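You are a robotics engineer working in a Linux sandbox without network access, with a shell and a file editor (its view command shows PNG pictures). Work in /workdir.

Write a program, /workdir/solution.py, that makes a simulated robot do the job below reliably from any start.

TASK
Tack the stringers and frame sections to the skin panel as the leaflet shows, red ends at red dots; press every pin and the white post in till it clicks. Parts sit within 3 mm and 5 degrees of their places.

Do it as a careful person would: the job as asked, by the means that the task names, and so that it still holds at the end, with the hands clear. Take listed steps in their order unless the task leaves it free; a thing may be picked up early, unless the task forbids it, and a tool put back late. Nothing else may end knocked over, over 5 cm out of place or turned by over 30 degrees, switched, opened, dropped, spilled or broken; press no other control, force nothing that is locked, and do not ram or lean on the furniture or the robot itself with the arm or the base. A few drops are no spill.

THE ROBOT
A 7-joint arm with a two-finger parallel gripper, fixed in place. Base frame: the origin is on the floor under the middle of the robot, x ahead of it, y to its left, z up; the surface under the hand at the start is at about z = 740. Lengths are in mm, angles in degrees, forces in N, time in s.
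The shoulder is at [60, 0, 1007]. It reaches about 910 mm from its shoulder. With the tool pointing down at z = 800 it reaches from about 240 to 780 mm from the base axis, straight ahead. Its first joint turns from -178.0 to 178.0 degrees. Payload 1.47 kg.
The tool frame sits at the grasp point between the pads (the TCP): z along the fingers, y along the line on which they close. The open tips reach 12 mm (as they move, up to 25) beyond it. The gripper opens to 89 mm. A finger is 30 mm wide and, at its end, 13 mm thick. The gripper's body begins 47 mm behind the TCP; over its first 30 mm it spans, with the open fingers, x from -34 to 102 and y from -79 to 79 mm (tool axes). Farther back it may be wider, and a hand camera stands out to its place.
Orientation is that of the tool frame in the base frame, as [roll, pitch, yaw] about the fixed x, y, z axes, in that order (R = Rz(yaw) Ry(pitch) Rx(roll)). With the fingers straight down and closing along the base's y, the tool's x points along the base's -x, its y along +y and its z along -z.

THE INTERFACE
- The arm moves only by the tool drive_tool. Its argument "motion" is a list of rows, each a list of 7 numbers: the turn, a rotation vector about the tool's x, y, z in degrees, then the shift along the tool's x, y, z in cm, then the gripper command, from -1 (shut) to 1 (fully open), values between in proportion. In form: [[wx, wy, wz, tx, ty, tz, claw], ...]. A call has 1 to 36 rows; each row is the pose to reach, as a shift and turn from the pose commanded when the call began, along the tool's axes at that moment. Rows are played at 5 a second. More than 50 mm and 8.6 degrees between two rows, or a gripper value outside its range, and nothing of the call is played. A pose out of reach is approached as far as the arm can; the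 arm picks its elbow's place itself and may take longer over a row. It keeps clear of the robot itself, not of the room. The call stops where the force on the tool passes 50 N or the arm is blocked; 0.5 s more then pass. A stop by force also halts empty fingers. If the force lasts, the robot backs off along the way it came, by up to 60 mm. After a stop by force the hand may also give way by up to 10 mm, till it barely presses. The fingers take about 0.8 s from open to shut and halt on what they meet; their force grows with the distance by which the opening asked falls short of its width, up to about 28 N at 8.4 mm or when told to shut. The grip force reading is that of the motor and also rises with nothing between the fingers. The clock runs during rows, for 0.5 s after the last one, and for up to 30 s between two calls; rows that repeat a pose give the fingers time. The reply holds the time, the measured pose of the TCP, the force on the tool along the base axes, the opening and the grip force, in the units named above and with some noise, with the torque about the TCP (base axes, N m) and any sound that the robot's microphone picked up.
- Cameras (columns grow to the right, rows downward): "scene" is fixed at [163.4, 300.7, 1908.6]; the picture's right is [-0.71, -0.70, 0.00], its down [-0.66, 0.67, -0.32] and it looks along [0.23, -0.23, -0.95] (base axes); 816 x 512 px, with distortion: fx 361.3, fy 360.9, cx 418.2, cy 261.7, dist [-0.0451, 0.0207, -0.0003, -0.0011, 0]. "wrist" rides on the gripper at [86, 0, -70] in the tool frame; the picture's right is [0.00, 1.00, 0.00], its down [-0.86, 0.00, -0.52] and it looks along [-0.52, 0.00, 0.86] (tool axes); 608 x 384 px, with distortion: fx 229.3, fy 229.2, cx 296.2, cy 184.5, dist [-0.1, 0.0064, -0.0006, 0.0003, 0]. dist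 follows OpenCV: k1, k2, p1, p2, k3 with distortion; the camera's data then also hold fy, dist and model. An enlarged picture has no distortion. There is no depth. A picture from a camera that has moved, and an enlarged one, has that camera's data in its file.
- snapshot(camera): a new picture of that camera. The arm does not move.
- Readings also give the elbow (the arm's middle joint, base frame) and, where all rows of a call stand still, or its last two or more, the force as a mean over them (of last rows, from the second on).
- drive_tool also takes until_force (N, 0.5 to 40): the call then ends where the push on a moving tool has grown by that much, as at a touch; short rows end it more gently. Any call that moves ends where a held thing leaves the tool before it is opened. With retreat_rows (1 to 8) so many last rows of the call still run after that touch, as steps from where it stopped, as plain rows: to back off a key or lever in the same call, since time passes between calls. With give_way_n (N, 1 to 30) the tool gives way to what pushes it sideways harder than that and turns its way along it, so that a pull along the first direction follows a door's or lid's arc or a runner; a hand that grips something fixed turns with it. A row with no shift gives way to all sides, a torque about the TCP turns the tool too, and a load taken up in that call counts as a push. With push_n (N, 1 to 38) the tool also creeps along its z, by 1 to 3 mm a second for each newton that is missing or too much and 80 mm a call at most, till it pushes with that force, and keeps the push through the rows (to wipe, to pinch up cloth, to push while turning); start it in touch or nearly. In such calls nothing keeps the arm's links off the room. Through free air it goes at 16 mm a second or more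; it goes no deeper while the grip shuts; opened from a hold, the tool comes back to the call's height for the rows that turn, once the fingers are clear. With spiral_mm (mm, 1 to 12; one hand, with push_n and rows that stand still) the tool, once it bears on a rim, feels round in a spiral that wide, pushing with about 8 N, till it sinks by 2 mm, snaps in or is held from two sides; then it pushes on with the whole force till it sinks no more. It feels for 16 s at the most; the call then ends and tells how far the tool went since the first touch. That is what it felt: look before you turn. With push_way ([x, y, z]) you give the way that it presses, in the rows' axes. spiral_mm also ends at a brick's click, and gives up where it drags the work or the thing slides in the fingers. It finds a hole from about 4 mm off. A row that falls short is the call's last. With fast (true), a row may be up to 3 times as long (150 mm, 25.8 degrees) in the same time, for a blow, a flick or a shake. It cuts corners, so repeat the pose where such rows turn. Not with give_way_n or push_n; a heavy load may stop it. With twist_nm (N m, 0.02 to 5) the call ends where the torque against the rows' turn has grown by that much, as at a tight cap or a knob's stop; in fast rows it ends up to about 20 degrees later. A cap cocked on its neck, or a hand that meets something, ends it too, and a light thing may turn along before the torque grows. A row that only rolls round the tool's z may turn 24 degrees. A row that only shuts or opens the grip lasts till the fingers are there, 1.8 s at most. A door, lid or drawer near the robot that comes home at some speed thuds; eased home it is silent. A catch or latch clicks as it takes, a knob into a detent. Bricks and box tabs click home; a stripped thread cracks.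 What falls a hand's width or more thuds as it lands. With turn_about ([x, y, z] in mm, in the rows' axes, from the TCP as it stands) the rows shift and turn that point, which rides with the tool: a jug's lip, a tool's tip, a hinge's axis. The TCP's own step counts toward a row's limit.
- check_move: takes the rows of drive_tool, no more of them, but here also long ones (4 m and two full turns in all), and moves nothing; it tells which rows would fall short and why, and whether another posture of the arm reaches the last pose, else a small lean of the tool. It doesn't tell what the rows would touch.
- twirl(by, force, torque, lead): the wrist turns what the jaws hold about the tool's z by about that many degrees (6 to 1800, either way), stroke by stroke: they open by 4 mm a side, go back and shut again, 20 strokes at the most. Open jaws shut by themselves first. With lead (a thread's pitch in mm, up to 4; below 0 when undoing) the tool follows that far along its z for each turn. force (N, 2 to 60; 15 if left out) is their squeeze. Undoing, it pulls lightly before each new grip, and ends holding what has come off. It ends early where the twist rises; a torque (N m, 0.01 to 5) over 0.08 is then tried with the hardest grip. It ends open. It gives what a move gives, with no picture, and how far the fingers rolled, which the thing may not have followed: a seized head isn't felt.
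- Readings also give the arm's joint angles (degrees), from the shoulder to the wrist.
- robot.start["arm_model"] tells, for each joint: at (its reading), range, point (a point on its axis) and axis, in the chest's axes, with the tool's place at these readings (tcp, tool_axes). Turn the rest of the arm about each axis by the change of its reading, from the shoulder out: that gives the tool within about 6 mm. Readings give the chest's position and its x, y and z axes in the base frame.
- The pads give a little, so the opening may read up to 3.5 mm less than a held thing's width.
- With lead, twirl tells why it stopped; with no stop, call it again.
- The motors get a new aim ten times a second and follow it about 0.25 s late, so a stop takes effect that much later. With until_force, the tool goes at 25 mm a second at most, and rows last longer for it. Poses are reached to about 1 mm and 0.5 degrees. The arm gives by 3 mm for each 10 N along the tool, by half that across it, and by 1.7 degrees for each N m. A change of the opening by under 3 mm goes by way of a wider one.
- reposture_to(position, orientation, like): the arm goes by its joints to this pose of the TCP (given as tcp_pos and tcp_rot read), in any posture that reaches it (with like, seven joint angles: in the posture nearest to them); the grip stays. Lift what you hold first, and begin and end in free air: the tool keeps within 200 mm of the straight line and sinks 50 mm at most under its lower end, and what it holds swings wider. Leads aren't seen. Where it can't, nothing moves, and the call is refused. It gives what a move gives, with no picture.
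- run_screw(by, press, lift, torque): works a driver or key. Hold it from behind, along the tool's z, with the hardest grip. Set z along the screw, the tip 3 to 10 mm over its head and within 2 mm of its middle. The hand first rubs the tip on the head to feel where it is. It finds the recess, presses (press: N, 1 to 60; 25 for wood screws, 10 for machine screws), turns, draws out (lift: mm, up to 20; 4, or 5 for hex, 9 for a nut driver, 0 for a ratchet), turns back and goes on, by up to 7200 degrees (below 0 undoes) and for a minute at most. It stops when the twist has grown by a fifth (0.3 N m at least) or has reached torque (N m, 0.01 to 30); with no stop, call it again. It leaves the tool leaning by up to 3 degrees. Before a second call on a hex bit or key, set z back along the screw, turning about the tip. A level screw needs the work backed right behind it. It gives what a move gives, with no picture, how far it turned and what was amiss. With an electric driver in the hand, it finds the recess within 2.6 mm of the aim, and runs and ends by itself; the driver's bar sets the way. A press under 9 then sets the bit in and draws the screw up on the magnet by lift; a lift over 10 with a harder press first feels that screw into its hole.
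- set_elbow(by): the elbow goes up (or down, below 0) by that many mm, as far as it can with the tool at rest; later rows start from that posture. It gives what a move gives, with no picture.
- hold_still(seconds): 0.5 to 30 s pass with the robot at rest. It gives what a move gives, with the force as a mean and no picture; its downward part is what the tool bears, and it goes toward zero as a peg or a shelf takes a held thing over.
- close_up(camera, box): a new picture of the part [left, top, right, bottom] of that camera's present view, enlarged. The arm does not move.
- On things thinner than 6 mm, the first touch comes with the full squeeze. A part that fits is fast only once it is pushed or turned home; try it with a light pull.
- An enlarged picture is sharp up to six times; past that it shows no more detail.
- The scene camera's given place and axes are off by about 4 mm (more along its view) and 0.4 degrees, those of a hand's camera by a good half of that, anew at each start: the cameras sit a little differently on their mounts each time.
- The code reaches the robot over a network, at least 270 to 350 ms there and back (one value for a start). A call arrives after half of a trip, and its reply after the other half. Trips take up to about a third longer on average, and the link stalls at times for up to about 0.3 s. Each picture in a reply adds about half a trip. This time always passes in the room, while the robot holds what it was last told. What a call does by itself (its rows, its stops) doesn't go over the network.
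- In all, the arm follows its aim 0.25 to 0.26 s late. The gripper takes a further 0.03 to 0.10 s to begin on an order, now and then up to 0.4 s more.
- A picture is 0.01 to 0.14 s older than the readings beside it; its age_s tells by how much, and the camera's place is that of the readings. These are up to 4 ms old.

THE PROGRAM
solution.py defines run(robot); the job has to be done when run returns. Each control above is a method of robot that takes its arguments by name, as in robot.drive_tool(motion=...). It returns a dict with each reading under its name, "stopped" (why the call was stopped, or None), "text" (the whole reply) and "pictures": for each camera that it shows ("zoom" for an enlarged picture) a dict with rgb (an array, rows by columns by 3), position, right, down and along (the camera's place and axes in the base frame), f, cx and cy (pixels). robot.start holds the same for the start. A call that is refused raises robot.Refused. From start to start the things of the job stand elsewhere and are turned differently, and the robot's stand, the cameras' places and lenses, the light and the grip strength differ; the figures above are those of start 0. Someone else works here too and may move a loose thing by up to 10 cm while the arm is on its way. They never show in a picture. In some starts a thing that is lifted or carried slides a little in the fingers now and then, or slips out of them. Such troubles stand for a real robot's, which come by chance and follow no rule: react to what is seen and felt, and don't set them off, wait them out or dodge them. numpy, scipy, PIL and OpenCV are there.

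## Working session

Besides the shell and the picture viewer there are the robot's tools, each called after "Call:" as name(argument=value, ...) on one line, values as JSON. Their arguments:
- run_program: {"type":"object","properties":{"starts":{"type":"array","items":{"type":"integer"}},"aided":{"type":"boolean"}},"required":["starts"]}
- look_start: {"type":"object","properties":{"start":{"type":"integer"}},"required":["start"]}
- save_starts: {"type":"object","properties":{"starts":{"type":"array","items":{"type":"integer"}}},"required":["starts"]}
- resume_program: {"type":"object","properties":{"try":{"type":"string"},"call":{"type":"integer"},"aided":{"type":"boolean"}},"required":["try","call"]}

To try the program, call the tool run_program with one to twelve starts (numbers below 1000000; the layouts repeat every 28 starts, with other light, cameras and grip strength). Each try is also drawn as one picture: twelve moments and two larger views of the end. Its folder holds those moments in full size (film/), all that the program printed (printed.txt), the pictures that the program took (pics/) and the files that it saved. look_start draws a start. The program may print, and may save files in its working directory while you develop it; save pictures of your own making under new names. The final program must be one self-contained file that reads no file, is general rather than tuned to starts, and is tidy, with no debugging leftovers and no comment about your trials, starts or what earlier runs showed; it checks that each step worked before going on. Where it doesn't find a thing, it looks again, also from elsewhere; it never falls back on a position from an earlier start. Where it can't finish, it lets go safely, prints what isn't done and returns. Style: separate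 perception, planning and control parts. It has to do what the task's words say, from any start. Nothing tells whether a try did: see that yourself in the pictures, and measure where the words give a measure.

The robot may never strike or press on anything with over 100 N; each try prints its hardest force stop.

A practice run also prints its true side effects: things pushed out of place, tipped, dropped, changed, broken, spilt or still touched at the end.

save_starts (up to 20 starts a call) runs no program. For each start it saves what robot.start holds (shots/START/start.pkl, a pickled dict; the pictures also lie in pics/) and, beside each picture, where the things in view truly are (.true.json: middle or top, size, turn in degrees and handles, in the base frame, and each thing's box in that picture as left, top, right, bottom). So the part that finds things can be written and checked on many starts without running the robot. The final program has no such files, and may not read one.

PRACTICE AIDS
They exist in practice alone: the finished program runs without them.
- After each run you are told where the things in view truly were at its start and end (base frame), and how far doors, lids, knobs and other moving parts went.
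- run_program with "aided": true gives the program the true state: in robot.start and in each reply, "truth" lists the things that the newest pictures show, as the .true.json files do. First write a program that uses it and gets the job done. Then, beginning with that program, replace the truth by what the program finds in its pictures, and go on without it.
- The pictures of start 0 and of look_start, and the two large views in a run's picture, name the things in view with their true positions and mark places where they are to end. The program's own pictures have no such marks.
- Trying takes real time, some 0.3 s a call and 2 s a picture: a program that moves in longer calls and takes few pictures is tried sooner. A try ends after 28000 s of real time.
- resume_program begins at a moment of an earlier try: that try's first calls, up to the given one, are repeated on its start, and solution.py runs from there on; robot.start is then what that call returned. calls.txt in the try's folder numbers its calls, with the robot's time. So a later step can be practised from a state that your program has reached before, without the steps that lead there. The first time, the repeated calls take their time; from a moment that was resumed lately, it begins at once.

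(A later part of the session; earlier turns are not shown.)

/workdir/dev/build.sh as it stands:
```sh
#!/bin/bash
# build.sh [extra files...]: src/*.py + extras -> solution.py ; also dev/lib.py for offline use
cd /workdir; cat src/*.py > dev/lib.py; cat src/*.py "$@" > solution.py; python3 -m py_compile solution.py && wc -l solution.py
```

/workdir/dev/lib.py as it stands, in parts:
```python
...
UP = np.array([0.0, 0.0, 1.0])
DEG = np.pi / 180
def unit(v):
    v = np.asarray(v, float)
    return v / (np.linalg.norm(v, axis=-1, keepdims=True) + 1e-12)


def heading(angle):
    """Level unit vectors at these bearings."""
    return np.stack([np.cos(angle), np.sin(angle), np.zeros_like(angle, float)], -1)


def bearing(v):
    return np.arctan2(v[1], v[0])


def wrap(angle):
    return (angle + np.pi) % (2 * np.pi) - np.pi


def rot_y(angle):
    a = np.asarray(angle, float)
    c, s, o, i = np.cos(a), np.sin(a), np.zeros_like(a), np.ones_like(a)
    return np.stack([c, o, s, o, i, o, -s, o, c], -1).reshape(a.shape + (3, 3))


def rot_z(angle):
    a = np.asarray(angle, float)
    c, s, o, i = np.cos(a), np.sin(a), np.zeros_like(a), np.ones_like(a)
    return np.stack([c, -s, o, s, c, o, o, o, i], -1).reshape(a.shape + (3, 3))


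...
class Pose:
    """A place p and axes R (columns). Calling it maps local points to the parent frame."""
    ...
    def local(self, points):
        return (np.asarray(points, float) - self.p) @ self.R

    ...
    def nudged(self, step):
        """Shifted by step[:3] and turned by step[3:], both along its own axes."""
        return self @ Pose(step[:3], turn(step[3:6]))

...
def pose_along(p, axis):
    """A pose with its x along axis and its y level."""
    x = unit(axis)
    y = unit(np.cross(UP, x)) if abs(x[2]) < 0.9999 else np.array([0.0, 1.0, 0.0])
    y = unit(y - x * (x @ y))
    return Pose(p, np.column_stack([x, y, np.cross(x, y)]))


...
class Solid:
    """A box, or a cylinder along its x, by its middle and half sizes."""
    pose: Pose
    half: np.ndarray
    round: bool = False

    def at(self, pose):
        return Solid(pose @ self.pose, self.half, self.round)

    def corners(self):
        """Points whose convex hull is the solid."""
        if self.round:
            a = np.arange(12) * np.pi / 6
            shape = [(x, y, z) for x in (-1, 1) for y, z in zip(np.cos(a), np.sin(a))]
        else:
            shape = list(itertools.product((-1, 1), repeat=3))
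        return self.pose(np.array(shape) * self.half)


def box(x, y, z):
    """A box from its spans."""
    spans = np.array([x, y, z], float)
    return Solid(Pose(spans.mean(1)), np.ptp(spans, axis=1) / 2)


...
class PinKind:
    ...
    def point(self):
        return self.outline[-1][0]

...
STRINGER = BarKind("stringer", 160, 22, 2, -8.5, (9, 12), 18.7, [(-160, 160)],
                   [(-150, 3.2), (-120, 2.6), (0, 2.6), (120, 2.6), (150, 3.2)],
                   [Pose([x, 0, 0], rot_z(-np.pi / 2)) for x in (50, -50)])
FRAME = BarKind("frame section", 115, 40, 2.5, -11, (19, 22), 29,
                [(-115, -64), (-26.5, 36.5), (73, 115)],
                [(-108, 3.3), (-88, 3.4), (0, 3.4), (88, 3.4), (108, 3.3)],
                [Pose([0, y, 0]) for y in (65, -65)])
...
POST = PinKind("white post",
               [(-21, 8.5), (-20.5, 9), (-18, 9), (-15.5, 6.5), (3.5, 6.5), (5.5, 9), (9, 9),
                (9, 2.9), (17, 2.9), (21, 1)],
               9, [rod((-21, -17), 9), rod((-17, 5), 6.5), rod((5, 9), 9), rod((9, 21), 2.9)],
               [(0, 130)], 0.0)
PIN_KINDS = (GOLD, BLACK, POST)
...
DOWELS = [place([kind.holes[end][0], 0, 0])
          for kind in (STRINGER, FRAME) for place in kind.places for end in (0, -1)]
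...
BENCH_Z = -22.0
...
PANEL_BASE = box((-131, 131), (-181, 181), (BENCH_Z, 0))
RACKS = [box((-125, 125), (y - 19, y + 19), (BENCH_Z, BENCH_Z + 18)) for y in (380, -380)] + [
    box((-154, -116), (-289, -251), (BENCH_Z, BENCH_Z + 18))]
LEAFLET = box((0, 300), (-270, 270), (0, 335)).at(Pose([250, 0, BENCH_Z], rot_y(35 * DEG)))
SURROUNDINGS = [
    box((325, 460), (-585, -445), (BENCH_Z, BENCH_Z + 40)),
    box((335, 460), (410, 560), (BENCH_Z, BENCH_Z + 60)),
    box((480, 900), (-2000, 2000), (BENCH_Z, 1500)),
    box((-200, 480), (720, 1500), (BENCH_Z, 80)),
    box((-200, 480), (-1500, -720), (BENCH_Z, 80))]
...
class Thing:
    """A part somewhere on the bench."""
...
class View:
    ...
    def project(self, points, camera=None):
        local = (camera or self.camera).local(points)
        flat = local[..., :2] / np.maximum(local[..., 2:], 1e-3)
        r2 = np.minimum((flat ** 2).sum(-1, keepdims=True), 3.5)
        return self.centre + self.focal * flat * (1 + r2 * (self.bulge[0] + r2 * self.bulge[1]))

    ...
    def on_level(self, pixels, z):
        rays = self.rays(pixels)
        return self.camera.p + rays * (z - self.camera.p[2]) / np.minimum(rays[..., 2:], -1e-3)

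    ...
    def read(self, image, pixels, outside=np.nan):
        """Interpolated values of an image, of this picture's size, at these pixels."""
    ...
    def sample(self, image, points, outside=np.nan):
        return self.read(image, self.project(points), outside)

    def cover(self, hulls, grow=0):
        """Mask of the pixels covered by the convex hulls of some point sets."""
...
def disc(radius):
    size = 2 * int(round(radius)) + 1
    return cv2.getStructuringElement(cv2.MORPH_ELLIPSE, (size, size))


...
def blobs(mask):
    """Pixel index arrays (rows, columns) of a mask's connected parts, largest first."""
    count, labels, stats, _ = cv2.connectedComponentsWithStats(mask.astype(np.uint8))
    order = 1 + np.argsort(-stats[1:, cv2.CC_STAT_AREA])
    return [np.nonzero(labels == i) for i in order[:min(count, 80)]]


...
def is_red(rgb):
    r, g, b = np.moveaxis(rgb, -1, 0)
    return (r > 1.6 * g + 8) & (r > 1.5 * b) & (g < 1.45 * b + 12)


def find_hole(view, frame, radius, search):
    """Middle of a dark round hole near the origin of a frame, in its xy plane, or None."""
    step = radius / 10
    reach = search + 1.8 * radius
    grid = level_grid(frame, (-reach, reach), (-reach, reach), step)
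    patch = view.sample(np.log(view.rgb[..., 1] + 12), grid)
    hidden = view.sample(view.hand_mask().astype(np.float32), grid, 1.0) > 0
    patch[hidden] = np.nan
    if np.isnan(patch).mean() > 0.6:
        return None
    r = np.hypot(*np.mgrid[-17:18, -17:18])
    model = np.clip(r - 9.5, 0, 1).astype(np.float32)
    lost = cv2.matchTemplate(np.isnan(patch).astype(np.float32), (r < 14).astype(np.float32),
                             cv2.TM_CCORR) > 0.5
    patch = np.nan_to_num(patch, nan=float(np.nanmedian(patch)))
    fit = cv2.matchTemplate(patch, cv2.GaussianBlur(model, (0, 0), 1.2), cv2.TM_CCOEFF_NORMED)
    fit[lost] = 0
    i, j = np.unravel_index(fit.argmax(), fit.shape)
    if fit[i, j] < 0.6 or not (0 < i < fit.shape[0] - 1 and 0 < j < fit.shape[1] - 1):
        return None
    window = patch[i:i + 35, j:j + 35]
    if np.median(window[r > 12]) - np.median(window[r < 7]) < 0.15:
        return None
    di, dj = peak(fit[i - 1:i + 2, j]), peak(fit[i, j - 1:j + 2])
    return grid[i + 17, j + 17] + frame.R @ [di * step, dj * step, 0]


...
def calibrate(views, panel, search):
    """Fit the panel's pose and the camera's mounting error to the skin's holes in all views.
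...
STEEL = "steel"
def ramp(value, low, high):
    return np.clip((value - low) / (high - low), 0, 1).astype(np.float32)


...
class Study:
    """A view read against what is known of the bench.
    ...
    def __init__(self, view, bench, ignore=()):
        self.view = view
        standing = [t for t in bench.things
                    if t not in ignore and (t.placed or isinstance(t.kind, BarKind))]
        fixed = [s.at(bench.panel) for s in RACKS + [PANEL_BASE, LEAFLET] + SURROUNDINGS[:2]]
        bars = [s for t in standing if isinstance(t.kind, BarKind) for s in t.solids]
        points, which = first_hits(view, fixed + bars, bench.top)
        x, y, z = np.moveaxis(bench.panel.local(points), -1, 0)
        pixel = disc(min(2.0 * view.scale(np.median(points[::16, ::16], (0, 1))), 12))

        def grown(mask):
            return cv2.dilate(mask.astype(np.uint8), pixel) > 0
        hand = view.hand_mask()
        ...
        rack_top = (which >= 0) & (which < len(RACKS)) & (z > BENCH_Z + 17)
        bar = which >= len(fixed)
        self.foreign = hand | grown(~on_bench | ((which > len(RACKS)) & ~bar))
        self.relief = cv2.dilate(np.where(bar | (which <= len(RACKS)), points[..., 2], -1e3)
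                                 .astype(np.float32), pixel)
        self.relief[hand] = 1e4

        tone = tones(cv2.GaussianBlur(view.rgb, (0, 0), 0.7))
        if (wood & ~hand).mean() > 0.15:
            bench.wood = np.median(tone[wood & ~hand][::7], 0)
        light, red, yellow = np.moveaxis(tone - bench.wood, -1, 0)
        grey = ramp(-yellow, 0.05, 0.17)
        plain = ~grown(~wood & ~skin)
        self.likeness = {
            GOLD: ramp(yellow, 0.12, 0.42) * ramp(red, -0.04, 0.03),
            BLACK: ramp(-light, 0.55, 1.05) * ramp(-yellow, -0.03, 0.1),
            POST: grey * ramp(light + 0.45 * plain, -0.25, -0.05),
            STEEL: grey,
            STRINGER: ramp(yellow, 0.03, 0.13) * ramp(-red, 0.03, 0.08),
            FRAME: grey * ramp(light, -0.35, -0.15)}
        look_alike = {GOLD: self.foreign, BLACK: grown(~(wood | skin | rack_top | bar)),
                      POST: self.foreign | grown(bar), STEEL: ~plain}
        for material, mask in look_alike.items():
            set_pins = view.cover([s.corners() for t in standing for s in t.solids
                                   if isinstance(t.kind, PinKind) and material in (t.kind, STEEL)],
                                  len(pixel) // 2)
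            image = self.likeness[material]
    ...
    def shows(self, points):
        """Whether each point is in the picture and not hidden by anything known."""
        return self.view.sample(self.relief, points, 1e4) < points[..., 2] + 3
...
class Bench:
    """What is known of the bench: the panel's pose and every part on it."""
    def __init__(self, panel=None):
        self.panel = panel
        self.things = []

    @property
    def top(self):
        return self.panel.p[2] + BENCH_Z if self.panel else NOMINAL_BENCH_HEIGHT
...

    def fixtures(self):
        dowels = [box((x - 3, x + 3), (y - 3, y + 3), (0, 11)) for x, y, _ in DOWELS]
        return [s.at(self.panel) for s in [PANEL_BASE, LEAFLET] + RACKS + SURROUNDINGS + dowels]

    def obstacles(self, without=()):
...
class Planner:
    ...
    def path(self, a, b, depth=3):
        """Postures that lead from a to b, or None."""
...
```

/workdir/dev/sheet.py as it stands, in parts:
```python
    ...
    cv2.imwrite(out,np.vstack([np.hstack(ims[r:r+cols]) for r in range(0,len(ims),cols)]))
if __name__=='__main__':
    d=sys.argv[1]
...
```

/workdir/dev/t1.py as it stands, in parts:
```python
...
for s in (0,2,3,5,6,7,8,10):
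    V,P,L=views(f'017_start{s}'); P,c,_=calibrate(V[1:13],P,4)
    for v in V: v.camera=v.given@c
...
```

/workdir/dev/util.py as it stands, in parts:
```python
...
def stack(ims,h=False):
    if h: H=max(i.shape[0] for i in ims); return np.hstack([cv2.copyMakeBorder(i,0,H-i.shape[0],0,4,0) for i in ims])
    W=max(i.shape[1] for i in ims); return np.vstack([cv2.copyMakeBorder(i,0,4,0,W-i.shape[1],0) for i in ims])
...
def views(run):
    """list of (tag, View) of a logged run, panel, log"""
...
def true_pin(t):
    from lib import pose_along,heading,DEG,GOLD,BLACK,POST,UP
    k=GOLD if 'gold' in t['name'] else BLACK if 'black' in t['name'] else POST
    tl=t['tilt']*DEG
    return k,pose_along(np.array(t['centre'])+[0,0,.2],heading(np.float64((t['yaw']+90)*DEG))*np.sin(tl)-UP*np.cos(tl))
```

View /workdir/pics/a.png

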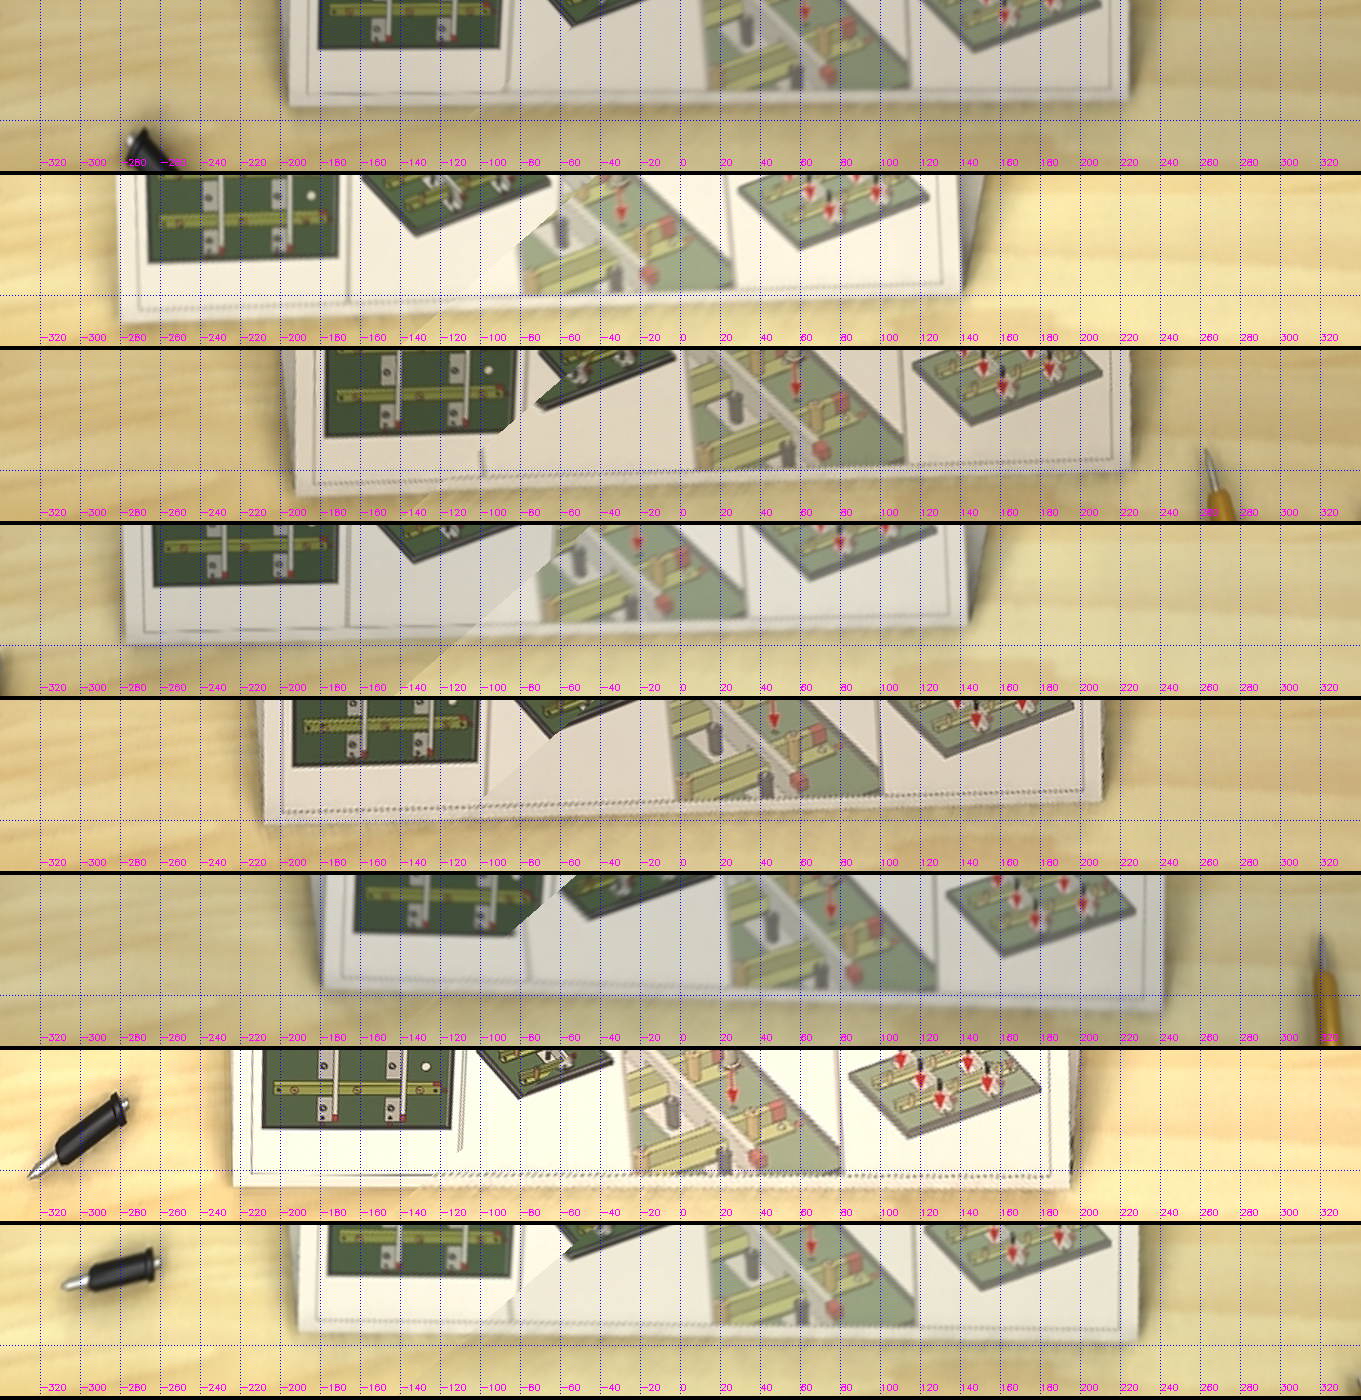

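```bash
cd /workdir && python3 - <<'EOF'
p='src/10_drawing.py'; s=open(p).read()
a=s.index("RACKS = ["); b=s.index("SURROUNDINGS = [")
s=s[:a]+'''RACKS = [box((-125, 125), (y - 18, y + 18), (BENCH_Z, BENCH_Z + 18)) for y in (385, -385)] + [
    box((-151, -119), (-286, -254), (BENCH_Z, BENCH_Z + 18))]
LEAFLET_HALF_WIDTH = 210
LEAFLET_SLOPE = Pose(R=rot_y(35 * DEG))
LEAFLET = box((-3, 300), (-214, 214), (-2, 335)).at(LEAFLET_SLOPE)
LEAFLET_ZONE = box((0, 320), (-320, 320), (0, 350)).at(Pose([225, 0, BENCH_Z]) @ LEAFLET_SLOPE)
'''+s[b:]
open(p,'w').write(s)

p='src/45_paths.py'; s=open(p).read()
s=s.replace("""        self.panel = panel
        self.things = []
""","""        self.panel = panel
        self.leaflet = LEAFLET_ZONE
        self.wood = np.array([5.15, 0.09, 0.32])
        self.things = []
""").replace("""    def fixtures(self):
        dowels = [box((x - 3, x + 3), (y - 3, y + 3), (0, 11)) for x, y, _ in DOWELS]
        return [s.at(self.panel) for s in [PANEL_BASE, LEAFLET] + RACKS + SURROUNDINGS + dowels]
""","""    def level_under(self, points):
        \"\"\"Height of the skin or the bench top, whichever is under each point.\"\"\"
        on_skin = (abs(self.panel.local(points)[..., :2]) < PANEL_BASE.half[:2]).all(-1)
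        return np.where(on_skin, self.panel.p[2], self.top)

    def fixtures(self):
        dowels = [box((x - 3, x + 3), (y - 3, y + 3), (0, 11)) for x, y, _ in DOWELS]
        solids = [PANEL_BASE, self.leaflet] + RACKS + SURROUNDINGS + dowels
        return [solid.at(self.panel) for solid in solids]
""")
open(p,'w').write(s)

p='src/30_study.py'; s=open(p).read()
s=s.replace("RACKS + [PANEL_BASE, LEAFLET] + SURROUNDINGS[:2]]","RACKS + [PANEL_BASE, bench.leaflet]\n                 + SURROUNDINGS[:2]]")
s=s.replace("""        if (wood & ~hand).mean() > 0.15:
            bench.wood = np.median(tone[wood & ~hand][::7], 0)
""","""        bare = wood & ~hand
        unclipped = bare & (view.rgb.max(-1) < 243)
        if unclipped.mean() > 0.08:
            bench.wood[1:] = np.median(tone[unclipped][::7, 1:], 0)
        if bare.mean() > 0.15:
            bench.wood[0] = np.median(tone[bare][::7, 0])
""").replace("grey = ramp(-yellow, 0.05, 0.17)","grey = ramp(-yellow, 0.05, 0.17) * ramp(-abs(red + 0.06), -0.16, -0.1)")
s=s.replace("STRINGER: ramp(yellow, 0.03, 0.13) * ramp(-red, 0.03, 0.08)","STRINGER: ramp(yellow, 0.03, 0.11) * ramp(-red, 0.02, 0.07)")
s+='''

def average_likeness(studies, material, points, least):
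    """Mean likeness over the last axis of some points, counting those that can be seen."""
    total, count = 0.0, 0
    for study in studies:
        values = study.view.sample(study.likeness[material], points)
        seen = study.shows(points) & ~np.isnan(values)
        total, count = total + np.where(seen, values, 0).sum(-1), count + seen.sum(-1)
    return total / np.maximum(count, least)


def find_leaflet(studies, panel):
    """The leaflet's solid in the panel frame, from where its white lower margin is."""
    half = LEAFLET_HALF_WIDTH
    edge = np.linspace(-half + 4, half - 4, 12)
    on = LEAFLET_SLOPE([(0, y, 4) for y in edge] + [(0, s * (half - 4), z) for s in (1, -1)
                                                    for z in (6, 12, 18)])
    off = np.array([(-5, y, 0) for y in edge] + [(x, s * (half + 6), 0) for s in (1, -1)
                                                 for x in (0, 3, 6)])
    x, y, angle = (a.ravel() for a in np.meshgrid(
        np.arange(222, 280, 3), np.arange(-110, 111, 3), np.arange(-4, 4.1) * DEG))
    middles = np.c_[x, y, np.full(len(x), BENCH_Z)][:, None]
    white = [average_likeness(studies, FRAME, panel(middles + points @ rot_z(-angle)), 12)
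             for points in (on, off)]
    fit = white[0] - white[1]
    if fit.max() < 0.5:
        return LEAFLET_ZONE
    best = fit > fit.max() - 0.02
    return LEAFLET.at(Pose(middles[best, 0].mean(0), rot_z(angle[best].mean())))
'''
open(p,'w').write(s)

p='src/20_view.py'; s=open(p).read()
s=s.replace("""def find_hole(view, frame, radius, search):
""","""def find_hole(view, frame, radius, search, lighter=0.0):
""").replace("""    \"\"\"Middle of a dark round hole near the origin of a frame, in its xy plane, or None.\"\"\"
""","""    \"\"\"Middle of a dark round hole near the origin of a frame, in its xy plane, or None.

    `lighter` is a picture that is added to the lightness to bring out the hole's rim.
    \"\"\"
""").replace("patch = view.sample(np.log(view.rgb[..., 1] + 12), grid)","patch = view.sample(np.log(view.rgb[..., 1] + 12) + lighter, grid)")
open(p,'w').write(s)
EOF
cat > src/32_bars.py <<'EOF'
# ======================================================================================
# Perception: stringers and frame sections
# ======================================================================================

def bar_holes(studies, kind, pose, search):
    """(nominal, seen) pairs, in the bar's own frame, of its holes that the studies show."""
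    pairs = []
    for study, (x, radius) in itertools.product(studies, kind.holes):
        hole = pose @ Pose([x, 0, kind.flange])
        if study.shows(hole.p[None])[0]:
            seen = find_hole(study.view, hole, radius, search, 0.4 * study.likeness[kind])
            if seen is not None:
                pairs.append(([x, 0], pose.local(seen)[:2]))
    return np.array(pairs).reshape(-1, 2, 2)


def fit_bar(studies, kind, pose):
    """Refine a bar's pose on its holes. Returns it and the number of holes that agree."""
    agreeing = 0
    for search in (7, 3):
        nominal, seen = bar_holes(studies, kind, pose, search).transpose(1, 0, 2)
        if len(nominal) < 2 or np.ptp(nominal[:, 0]) < 80:
            return pose, 0

        def errors(x):
            return (nominal + x[:2] + nominal[:, ::-1] * x[2] / 100 - seen).ravel()
        x = least_squares(errors, np.zeros(3), loss="soft_l1", f_scale=0.3).x
        pose = pose.nudged([x[0], x[1], 0, 0, 0, x[2] / 100])
        agreeing = len(set(nominal[abs(errors(x)).reshape(-1, 2).max(1) < 1.2, 0]))
    return pose, agreeing


def bar_from_cap(studies, kind, cap):
    """The pose in which a bar runs from its red cap, and how much of its top is seen there."""
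    angles, aside = (a.ravel() for a in np.meshgrid(np.arange(0, 360, 0.5) * DEG, [-3, 0, 3]))
    along = np.linspace(20, 2 * kind.half_length - 12, 30)
    lines = ((cap + aside[:, None] * heading(angles + np.pi / 2))[:, None]
             + along[:, None] * heading(angles)[:, None])
    support = average_likeness(studies, kind, lines, 12)
    top = angles[support.argmax()]
    best = (support > support.max() - 0.05) & (abs(wrap(angles - top)) < 12 * DEG)
    rough = top + wrap(angles[best] - top).mean()
    return Pose(cap - rot_z(rough) @ kind.cap, rot_z(rough)), support.max()


def red_caps(study, height):
    """Middle pixels of the red patches that are about as large as a bar's red end."""
    view = study.view
    for rows, columns in blobs(is_red(view.rgb) & ~study.foreign):
        middle = np.array([columns.mean(), rows.mean()])
        if 60 < len(rows) / view.scale(view.on_level(middle, height)) ** 2 < 700:
            yield middle


def find_bars(studies, bench):
    """The bars that lie upright with their red ends in view, as Things."""
    found = []
    for study in studies:
        for middle in red_caps(study, bench.top + 30):
            options = []
            for kind, level in itertools.product((STRINGER, FRAME), (bench.top, bench.panel.p[2])):
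                cap = study.view.on_level(middle, level + kind.height - 2) + 2 * UP
                if any(np.linalg.norm(t.pose(t.kind.cap) - cap) < 20 for t in found):
                    options = []
                    break
                pose, support = bar_from_cap(studies, kind, cap)
                if support < 0.6 or bench.level_under(pose.p) != level:
                    continue
                for swing in (0, 2, -2):
                    swung = Pose(cap) @ Pose(R=rot_z(swing * DEG)) @ Pose(-cap) @ pose
                    fitted, holes = fit_bar(studies, kind, swung)
                    options.append((holes, Thing(kind, fitted)))
                    if holes >= 4:
                        break
            holes, thing = max(options, key=lambda option: option[0], default=(0, None))
            if holes >= 3:
                found.append(thing)
    return found
EOF
cat > src/34_pins.py <<'EOF'
# ======================================================================================
# Perception: pins and the post
# ======================================================================================

def pin_rim(kind):
    """Points round a pin's silhouette, one to a row.

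    Columns: station along the pin, offset across it, bulge of the end face, the outward
    normal (along, across), the room inside, whether it is steel there, and a weight.
    """
    stations, radii = np.array(kind.outline, float).T
    rows = []
    for side in (1, -1):
        for s in np.r_[kind.head + 1.5, np.linspace(kind.head + 7, kind.shoulder - 1.5, 8)]:
            rows.append((s, side * np.interp(s, stations, radii), 0, 0, side, 5, 0, 1))
        for s in np.linspace(kind.shoulder + 3, kind.point - 4.5, 3):
            r = np.interp(s, stations, radii)
            rows.append((s, side * r, 0, 0, side, r, kind is not POST, 1))
        for end, s, r in ((-1, kind.head, kind.radius - 0.3),
                          (1, kind.shoulder, np.interp(kind.shoulder - 0.01, stations, radii))):
            for angle in np.radians((25, 45, 62) if end < 0 or kind is POST else (0, 45)):
                rows.append((s, side * r * np.sin(angle), end * r * np.cos(angle),
                             end * 0.95, side * 0.3 * np.sin(angle), 3, 0, 1.2))
    rows.append((kind.point - 0.7, 0, 0, 1, 0, 5, kind is not POST, 1))
    return np.array(rows, float)


PIN_RIMS = {kind: pin_rim(kind) for kind in PIN_KINDS}


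def pin_scores(studies, kind, middles, axes, band):
    """For each pose, the contrast across its silhouette: about 1 where a pin truly is."""
    s, across, bulge, out_along, out_across, room, steel, weight = PIN_RIMS[kind].T
    total, count = 0.0, 0.0
    for study in studies:
        sight = unit(middles - study.view.camera.p)
        sideways = unit(np.cross(axes, sight))
        lengthwise = np.cross(sight, sideways)
        radial = np.cross(sideways, axes)
        radial *= np.sign((radial * lengthwise).sum(1, keepdims=True))
        rim = middles[:, None] + np.c_[s, across, bulge] @ np.stack([axes, sideways, radial], 1)
        out = np.c_[out_along, out_across] @ np.stack([lengthwise, sideways], 1)
        both = np.stack([rim - out * np.minimum(band, room)[:, None], rim + out * band])
        pixels = study.view.project(both)
        values = np.where(steel > 0, study.view.read(study.likeness[STEEL], pixels),
                          study.view.read(study.likeness[kind], pixels))
        values[study.view.read(study.relief, pixels, 1e4) > both[..., 2] + 5] = np.nan
        known = ~np.isnan(values)
        inside, outside = np.nan_to_num(values)
        total = total + (np.where(known[1], inside - outside, 0.7 * inside) * known[0]) @ weight
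        count = count + known[0] @ weight
    return total / np.maximum(count, 0.6 * weight.sum() * len(studies))


def climb(studies, kind, middles, axes, constrain, stages, rng, tries=70):
    """Improve several poses at once by ever smaller random steps. Returns them and scores."""
    for size, band in stages:
        shifts, swings = rng.normal(size=(2, len(middles), tries, 3)) * size
        shifts[:, 0] = swings[:, 0] = 0
        m, a = constrain((middles[:, None] + shifts).reshape(-1, 3),
                         unit(axes[:, None] + swings / 16).reshape(-1, 3))
        scores = pin_scores(studies, kind, m, a, band).reshape(len(middles), tries)
        elite = np.argsort(-scores, 1)[:, :max(3, tries // 20), None]
        middles, axes = (np.take_along_axis(x.reshape(-1, tries, 3), elite, 1).mean(1)
                         for x in (m, a))
        middles, axes = constrain(middles, unit(axes))
    return middles, axes, pin_scores(studies, kind, middles, axes, stages[-1][1])


ROUGH_STAGES = [(3, 3), (2, 2.5), (1.3, 2), (0.8, 1.5)]
FINE_STAGES = [(1, 1.5), (0.7, 1.2), (0.5, 1), (0.3, 0.8), (0.2, 0.8), (0.1, 0.8)]


def fit_pin(studies, kind, middles, axes, constrain):
    """The best (pose, score) that can be reached from some guesses, either way round."""
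    rng = np.random.default_rng(0)
    middles, axes = constrain(middles, axes)
    best = np.argsort(-pin_scores(studies, kind, middles, axes, 3.0))[:5]
    middles, axes, scores = climb(studies, kind, middles[best], axes[best], constrain,
                                  ROUGH_STAGES, rng)
    middle, axis = middles[scores.argmax()], axes[scores.argmax()]
    middles = np.array([middle, middle + axis * (kind.head + kind.shoulder)])
    middles, axes, scores = climb(studies, kind, middles, np.array([axis, -axis]), constrain,
                                  FINE_STAGES, rng, 160)
    return pose_along(middles[scores.argmax()], axes[scores.argmax()]), scores.max()


def lying_on(bench, kind):
    """Constraint for a pin that lies flat: it rests on its head's ring and its body."""
    droop, height = (0.0, kind.radius) if kind is POST else (0.036, 6.25)

    def constrain(middles, axes):
        z = bench.level_under(middles) + height
        return np.c_[middles[:, :2], z], unit(unit(axes * [1, 1, 0]) - droop * UP)
    return constrain


def anywhere_on(bench, kind):
    """Constraint for a pin that may lean or stand: low, but not inside the bench top."""
    def constrain(middles, axes):
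        level = np.hypot(axes[:, 0], axes[:, 1])
        lowest = np.max([r * level - s * axes[:, 2] for s, r in kind.outline], 0)
        return np.c_[middles[:, :2], np.clip(middles[:, 2], bench.top + lowest - 0.5,
                                             bench.top + 70)], axes
    return constrain


def pin_at(studies, bench, kind, pixels):
    """The best (pose, score) of a pin that covers some of these pixels of the last study."""
    rng, view = np.random.default_rng(1), studies[-1].view
    body = (kind.head + kind.shoulder) / 2

    def guesses(count, heights, steepness):
        seen = pixels[rng.integers(len(pixels), size=count)]
        axes = unit(heading(rng.uniform(0, 2 * np.pi, count)) + steepness[:, None] * UP)
        return view.on_level(seen, heights[:, None]) - body * axes, axes
    level = bench.level_under(view.on_level(pixels.mean(0), bench.panel.p[2] + 6))
    flat = fit_pin(studies, kind, *guesses(900, np.full(900, level + 6), np.zeros(900)),
                   lying_on(bench, kind))
    if flat[1] > (0.72 if len(studies) == 1 else 0.85):
        return flat
    middles, axes = guesses(4000, level + rng.uniform(5, 45, 4000),
                            np.tan(rng.uniform(-1.57, 1.0, 4000)))
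    free = fit_pin(studies, kind, np.vstack([middles, flat[0].p]), np.vstack([axes, flat[0].axis]),
                   anywhere_on(bench, kind))
    return free if free[1] > flat[1] + (0.15 if len(studies) == 1 else 0.06) else flat


def find_pins(studies, bench, kind):
    """The loose pins of a kind in the last study, fitted to all studies, as Things."""
    study, found = studies[-1], []
    view = study.view
    scale = view.scale(view.on_level(np.array(view.rgb.shape[1::-1]) / 2, bench.top))
    left = ((np.nan_to_num(study.likeness[kind]) > 0.5) & ~study.foreign).astype(np.uint8)
    left = cv2.morphologyEx(left, cv2.MORPH_CLOSE, disc(min(1.5 * scale, 6)))
    for _ in range(14):
        cores = blobs(cv2.erode(left, disc(min(3 * scale, 14))))
        if not cores:
            break
        pixels = np.stack(cores[0][::-1], 1)
        pose, score = pin_at(studies, bench, kind, pixels)
        thing = Thing(kind, pose, score)
        covered = view.cover([s.corners() for s in thing.solids], 1.5 * scale)
        if score > 0.4 and covered[cores[0]].any():
            left[covered] = 0
            if all(np.linalg.norm(other.pose.p - pose.p) > 9 for other in found):
                found.append(thing)
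        else:
            core = np.zeros_like(left)
            core[cores[0]] = 1
            left[cv2.dilate(core, disc(min(4 * scale, 18))) > 0] = 0
    return found
EOF
python3 - <<'EOF'
p='/workdir/src/10_drawing.py'; s=open(p).read()
s=s.replace("""    pose: Pose
    placed: bool = False""","""    pose: Pose
    score: float = 1.0
    placed: bool = False""")
open(p,'w').write(s)
EOF
cat > dev/t2.py <<'EOF'
import sys,time; sys.path.insert(0,'dev')
from lib import *; from util import *
np.set_printoptions(precision=1,suppress=True,linewidth=200)
def draw(v,things):
    im=v.rgb[...,::-1].astype(np.uint8).copy()
    for t in things:
        m=v.cover([s.corners() for s in t.solids]).astype(np.uint8)
        cv2.drawContours(im,cv2.findContours(m,cv2.RETR_LIST,cv2.CHAIN_APPROX_NONE)[0],-1,(255,0,255),1)
        cv2.putText(im,f'{t.score:.2f}',tuple(np.clip(v.project(t.pose.p),-999,999).astype(int)+12),0,.45,(255,0,0))
    return im
def prep(s):
    V,P,L=views(f'017_start{s}'); P,c,_=calibrate(V[1:13],P,4)
    for v in V: v.camera=v.given@c
    b=Bench(P); S=[Study(v,b) for v in V[5:13]]
    b.leaflet=find_leaflet(S,P); b.things=find_bars(S,b)
    return V,P,L,b
if __name__=='__main__':
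  for s in map(int,sys.argv[1:]):
    t=time.time(); V,P,L,b=prep(s)
    print(s,'leaf',b.leaflet.pose.p,[(t.kind.name[:3],P.local(t.pose.p)[:2].round(1).tolist(),round(wrap(bearing(t.pose.axis)-bearing(P.axis))/DEG,1)) for t in b.things],round(time.time()-t,1))
    T=[true_pin(t) for t in L['pins']]; seen={i:[] for i in range(len(T))}; extra=[]; t=time.time()
    for j,v in enumerate(V[5:13]):
        S=Study(v,b)
        for k in PIN_KINDS:
            for f in find_pins([S],b,k):
                d=[np.linalg.norm(f.pose.p-p.p)+1e3*(kk is not k) for kk,p in T]; i=int(np.argmin(d))
                if d[i]<25: seen[i].append((round(f.score,2),round(d[i],1),round(np.arccos(np.clip(f.pose.axis@T[i][1].axis,-1,1))/DEG)))
                else: extra.append((j,k.name[:5],P.local(f.pose.p).round().tolist(),round(f.score,2)))
    print('  ',*[T[i][0].name[0]+str(max(x,default='MISS')).replace('np.float64','').replace(' ','') for i,x in seen.items()]); print('   extra',str(extra).replace('np.float64',''),round(time.time()-t,1))
EOF
dev/build.sh && python3 dev/t2.py 0 2 3 5 6 7 8 10
```

```text
1318 solution.py
0 leaf [469.1  13.   29.2] [('fra', [34.8, -244.8], np.float64(-0.1)), ('fra', [34.8, -317.0], np.float64(-0.1)), ('str', [8.6, 298.0], np.float64(-0.1)), ('str', [10.0, 235.2], np.float64(-0.1))] 11.3
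   g((0.43),(2.5),1) g((0.49),(1.5),1) gMISS g((0.48),(1.9),1) g((0.66),(1.8),1) g((0.45),(18.5),175) b((0.4),(2.2),3) bMISS bMISS b((0.43),(2.0),2) b((0.47),(5.5),7) bMISS
   extra [(0, 'white', [194.0, -193.0, -13.0], (0.48)), (3, 'white', [194.0, -192.0, -13.0], (0.68))] 15.3
2 leaf [460.1 -71.8  29.2] [('fra', [34.9, -244.9], np.float64(-0.0)), ('fra', [34.9, -316.9], np.float64(-0.0)), ('str', [9.9, 299.6], np.float64(-0.3)), ('str', [9.9, 235.1], np.float64(-0.0))] 8.6
   g((0.47),(2.7),1) g((0.59),(2.8),1) g((0.72),(3.0),2) g((0.59),(2.1),1) g((0.52),(3.2),1) g((0.51),(1.5),1) bMISS bMISS b((0.42),(0.9),2) bMISS b((0.43),(2.2),174) b((0.43),(4.7),3)
   extra [(1, 'white', [-168.0, -371.0, -13.0], (0.52)), (2, 'white', [-167.0, -371.0, -13.0], (0.53)), (3, 'black', [-26.0, -421.0, 24.0], (0.53))] 14.9
3 leaf [459.5  10.9  29.2] [('fra', [35.0, -244.7], np.float64(0.1)), ('fra', [35.1, -316.8], np.float64(0.0)), ('str', [9.9, 299.9], np.float64(-0.2)), ('str', [9.8, 235.4], np.float64(0.0))] 9.8
   g((0.52),(2.0),1) g((0.54),(2.3),1) g((0.52),(2.2),1) g((0.6),(1.0),1) g((0.73),(5.5),15) g((0.56),(1.3),1) b((0.44),(2.5),4) bMISS b((0.42),(1.8),4) bMISS bMISS bMISS
   extra [(1, 'black', [-72.0, -235.0, 24.0], (0.46)), (1, 'black', [101.0, -389.0, 10.0], (0.4)), (1, 'white', [-159.0, -387.0, -13.0], (0.5)), (2, 'black', [-169.0, -281.0, 16.0], (0.45)), (2, 'white', [-160.0, -386.0, -13.0], (0.51)), (5, 'gold ', [70.0, 471.0, 8.0], (0.51))] 13.1
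5 leaf [466.1 -68.8  29.2] [('fra', [35.0, -244.7], np.float64(0.0)), ('fra', [35.1, -316.8], np.float64(0.0)), ('str', [10.1, 299.8], np.float64(-0.3)), ('str', [10.0, 235.1], np.float64(-0.0))] 8.3
   g((0.55),(2.1),1) gMISS g((0.43),(1.2),1) g((0.58),(2.3),1) g((0.66),(1.5),1) g((0.53),(25.0),65) bMISS bMISS b((0.49),(2.5),2) bMISS bMISS bMISS
   extra [(0, 'white', [169.0, -359.0, -13.0], (0.52)), (1, 'black', [-73.0, -233.0, 23.0], (0.44)), (1, 'black', [93.0, -388.0, 12.0], (0.4)), (3, 'white', [169.0, -358.0, -13.0], (0.57)), (6, 'gold ', [-37.0, 494.0, 17.0], (0.46)), (7, 'gold ', [-6.0, 503.0, 3.0], (0.51))] 12.3
6 leaf [466.1  -2.8  29.2] [('fra', [34.9, -244.5], np.float64(0.0)), ('fra', [34.9, -316.7], np.float64(0.0)), ('str', [9.8, 300.1], np.float64(-0.1)), ('str', [9.8, 235.0], np.float64(-0.0))] 8.2
   g((0.63),(2.0),1) g((0.65),(1.1),1) g((0.74),(3.1),7) g((0.6),(10.2),20) g((0.59),(0.9),1) g((0.57),(1.4),1) bMISS bMISS bMISS b((0.45),(9.2),174) b((0.43),(4.5),6) b((0.42),(2.8),2) w((0.52),(0.8),1)
   extra [(1, 'black', [-72.0, -227.0, 10.0], (0.47)), (1, 'black', [-142.0, -178.0, 17.0], (0.46)), (2, 'black', [97.0, -379.0, 4.0], (0.41)), (2, 'black', [56.0, -376.0, 9.0], (0.43)), (2, 'black', [13.0, -377.0, 12.0], (0.41))] 12.5
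7 leaf [463.1  37.8  29.2] [('fra', [35.2, -317.0], np.float64(0.0)), ('fra', [35.1, -244.9], np.float64(0.0)), ('str', [-2.9, 304.1], np.float64(-0.3)), ('str', [9.8, 235.2], np.float64(-0.0))] 8.6
   g((0.43),(10.0),123) g((0.49),(3.8),1) g((0.6),(1.6),1) g((0.56),(18.7),175) g((0.64),(3.4),1) g((0.69),(3.7),1) b((0.42),(2.6),1) bMISS bMISS b((0.42),(1.5),3) bMISS bMISS
   extra [(0, 'black', [27.0, -489.0, 17.0], (0.54)), (1, 'black', [-73.0, -229.0, 17.0], (0.5)), (1, 'white', [-82.0, -459.0, -13.0], (0.55)), (2, 'white', [-82.0, -459.0, -13.0], (0.47)), (4, 'white', [95.0, 503.0, 6.0], (0.41)), (6, 'gold ', [-138.0, 100.0, -16.0], (0.48))] 11.6
8 leaf [457.1 -14.   29.2] [('fra', [34.9, -244.8], np.float64(-0.0)), ('fra', [34.9, -316.9], np.float64(0.0)), ('str', [9.8, 299.1], np.float64(-0.5)), ('str', [9.7, 235.1], np.float64(-0.0))] 8.3
   g((0.54),(2.8),1) g((0.52),(1.8),1) g((0.52),(0.9),1) g((0.59),(0.9),1) g((0.59),(2.6),175) g((0.57),(1.7),1) b((0.41),(5.4),3) bMISS bMISS bMISS bMISS bMISS
   extra [(1, 'black', [20.0, -483.0, 14.0], (0.57)), (1, 'black', [-92.0, -483.0, 20.0], (0.54)), (1, 'black', [-73.0, -234.0, 20.0], (0.51)), (1, 'black', [54.0, -394.0, 13.0], (0.42)), (1, 'white', [-157.0, -210.0, -13.0], (0.51)), (2, 'black', [98.0, -378.0, 5.0], (0.41)), (2, 'white', [-157.0, -210.0, -13.0], (0.59)), (6, 'gold ', [122.0, 385.0, 17.0], (0.59))] 12.4
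10 leaf [466.1  20.9  29.2] [('fra', [34.7, -245.1], np.float64(-0.2)), ('fra', [34.7, -317.3], np.float64(-0.1)), ('str', [10.0, 299.6], np.float64(-0.4)), ('str', [9.9, 235.1], np.float64(-0.1))] 8.4
   g((0.51),(0.9),1) g((0.59),(1.5),1) g((0.64),(2.8),2) g((0.51),(2.8),1) g((0.57),(1.7),1) g((0.51),(1.6),1) bMISS b((0.54),(2.0),4) b((0.43),(3.6),2) bMISS bMISS b((0.49),(6.2),2)
   extra [(1, 'black', [-181.0, -292.0, 22.0], (0.54)), (1, 'black', [96.0, -391.0, 6.0], (0.4)), (1, 'white', [-122.0, -198.0, -13.0], (0.5)), (2, 'white', [-122.0, -198.0, -13.0], (0.66))] 11.1
```

```bash
cd /workdir && python3 - <<'EOF'
p='src/34_pins.py'; s=open(p).read()
s=s.replace("""        both = np.stack([rim - out * np.minimum(band, room)[:, None], rim + out * band])
""","""        wide = max(band, 2.4 / study.view.scale(middles[0]))
        both = np.stack([rim - out * np.minimum(wide, room)[:, None], rim + out * wide])
""")
open(p,'w').write(s)
p='dev/t2.py'; s=open(p).read()
s=s.replace("round(wrap(bearing(t.pose.axis)-bearing(P.axis))/DEG,1)) for t in b.things]","float(round(wrap(bearing(t.pose.axis)-bearing(P.axis))/DEG,1))) for t in b.things][:0],len(b.things)")
open(p,'w').write(s)
EOF
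dev/build.sh && python3 dev/t2.py 0 3 6 7 && python3 -m cProfile -s tottime dev/t2.py 8 | head -24 | cut -c1-250
```

```text
1319 solution.py
0 leaf [469.1  13.   29.2] [] 4 8.7
   g((0.84),(1.4),1) g((0.84),(1.0),1) g((0.76),(1.4),1) g((0.81),(1.0),1) g((0.89),(16.8),172) g((0.9),(0.8),2) b((0.81),(1.0),1) b((0.74),(4.7),3) b((0.68),(2.7),2) b((0.75),(1.6),1) b((0.89),(23.4),66) b((0.82),(1.0),1)
   extra [(0, 'white', [194.0, -192.0, -13.0], (0.85)), (1, 'black', [-73.0, -236.0, 26.0], (0.66)), (2, 'black', [86.0, -372.0, 23.0], (0.41)), (2, 'white', [-125.0, -274.0, -1.0], (0.47)), (2, 'white', [-143.0, -204.0, 19.0], (0.53)), (3, 'white', [194.0, -192.0, -13.0], (0.97)), (5, 'white', [128.0, 424.0, 0.0], (0.49))] 9.8
3 leaf [459.5  10.9  29.2] [] 4 8.0
   g((0.94),(0.8),1) g((0.91),(1.2),1) g((0.9),(0.6),1) g((0.93),(1.1),1) g((0.94),(2.3),1) g((0.95),(0.7),1) b((0.83),(2.8),3) b((0.75),(1.9),1) b((0.95),(2.1),1) b((0.71),(1.3),1) b((0.76),(2.2),1) b((0.73),(1.6),1)
   extra [(1, 'black', [-72.0, -227.0, 9.0], (0.8)), (1, 'black', [108.0, -387.0, -0.0], (0.43)), (1, 'black', [16.0, -388.0, 12.0], (0.49)), (1, 'white', [-161.0, -385.0, -13.0], (0.88)), (2, 'black', [95.0, -375.0, 10.0], (0.51)), (2, 'white', [-160.0, -387.0, -13.0], (0.95)), (6, 'white', [-117.0, 398.0, 8.0], (0.41)), (7, 'white', [120.0, 374.0, 10.0], (0.42))] 7.5
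6 leaf [466.1  -2.8  29.2] [] 4 6.9
   g((0.92),(1.0),1) g((0.91),(1.9),1) g((0.97),(1.0),1) g((0.92),(12.3),36) g((0.94),(1.1),1) g((0.93),(1.1),1) b((0.75),(1.8),1) b((0.75),(1.8),1) b((0.78),(1.2),1) b((0.87),(8.9),175) b((0.83),(2.6),6) b((0.79),(2.3),1) w((0.95),(1.4),1)
   extra [(1, 'black', [-72.0, -232.0, 18.0], (0.74)), (1, 'black', [-141.0, -178.0, 18.0], (0.94)), (1, 'black', [93.0, -392.0, 12.0], (0.42)), (1, 'black', [55.0, -394.0, 14.0], (0.52)), (1, 'black', [15.0, -393.0, 13.0], (0.54)), (2, 'black', [101.0, -380.0, 8.0], (0.5)), (2, 'black', [56.0, -378.0, 8.0], (0.52)), (2, 'black', [17.0, -382.0, 8.0], (0.52))] 7.5
7 leaf [463.1  37.8  29.2] [] 4 6.0
   g((0.72),(10.1),122) g((0.76),(2.2),1) g((0.86),(1.5),1) g((0.78),(2.4),1) g((0.83),(2.5),1) g((0.99),(3.9),2) b((0.84),(2.0),1) b((0.78),(1.5),175) b((0.78),(1.5),1) b((0.85),(1.3),1) b((0.79),(2.4),1) b((0.96),(3.7),1)
   extra [(0, 'black', [174.0, -197.0, 8.0], (0.84)), (0, 'white', [201.0, -215.0, -0.0], (0.56)), (1, 'black', [-73.0, -228.0, 17.0], (0.78)), (1, 'black', [54.0, -393.0, 12.0], (0.52)), (1, 'white', [-82.0, -459.0, -13.0], (0.95)), (2, 'white', [-83.0, -461.0, -13.0], (0.81)), (4, 'white', [94.0, 503.0, 6.0], (0.59)), (4, 'white', [179.0, -137.0, 0.0], (0.68)), (6, 'gold ', [-138.0, 100.0, -16.0], (0.92))] 5.8
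8 leaf [457.1 -14.   29.2] [] 4 6.0
   g((0.92),(1.8),1) g((0.93),(1.6),2) g((0.95),(1.2),1) g((0.95),(1.8),2) g((0.91),(1.7),174) g((0.96),(1.5),1) b((0.79),(1.3),1) b((0.85),(1.0),1) b((0.84),(1.3),1) b((0.85),(1.7),1) b((0.89),(1.4),2) b((0.88),(2.0),1)
   extra [(1, 'black', [-72.0, -227.0, 10.0], (0.81)), (1, 'black', [94.0, -392.0, 11.0], (0.55)), (1, 'black', [59.0, -390.0, 11.0], (0.52)), (1, 'black', [14.0, -391.0, 12.0], (0.56)), (1, 'white', [-159.0, -209.0, -13.0], (0.81)), (2, 'black', [10
         1233174 function calls (1216674 primitive calls) in 12.695 seconds

   Ordered by: internal time

   ncalls  tottime  percall  cumtime  percall filename:lineno(function)
    20059    2.898    0.000    2.898    0.000 {method 'reduce' of 'numpy.ufunc' objects}
     4177    2.255    0.001    3.830    0.001 lib.py:299(project)
     8374    0.854    0.000    0.879    0.000 lib.py:86(local)
       16    0.666    0.042    2.382    0.149 lib.py:497(first_hits)
      572    0.599    0.001    2.991    0.005 lib.py:713(pin_scores)
     2838    0.523    0.000    0.523    0.000 {remap}
      257    0.356    0.001    1.465    0.006 lib.py:381(find_hole)
       16    0.309    0.019    3.512    0.220 lib.py:522(__init__)
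    11136    0.247    0.000    0.247    0.000 {method 'astype' of 'numpy.ndarray' objects}
     5132    0.231    0.000    0.231    0.000 _methods.py:98(_clip)
       25    0.208    0.008    0.208    0.008 {imread}
     2974    0.164    0.000    0.200    0.000 fromnumeric.py:1533(resize)
      452    0.146    0.000    0.146    0.000 {dilate}
      309    0.131    0.000    0.131    0.000 {method 'nonzero' of 'numpy.ndarray' objects}
     2158    0.119    0.000    0.122    0.000 shape_base.py:380(stack)
      310    0.118    0.000    0.118    0.000 {matchTemplate}
```

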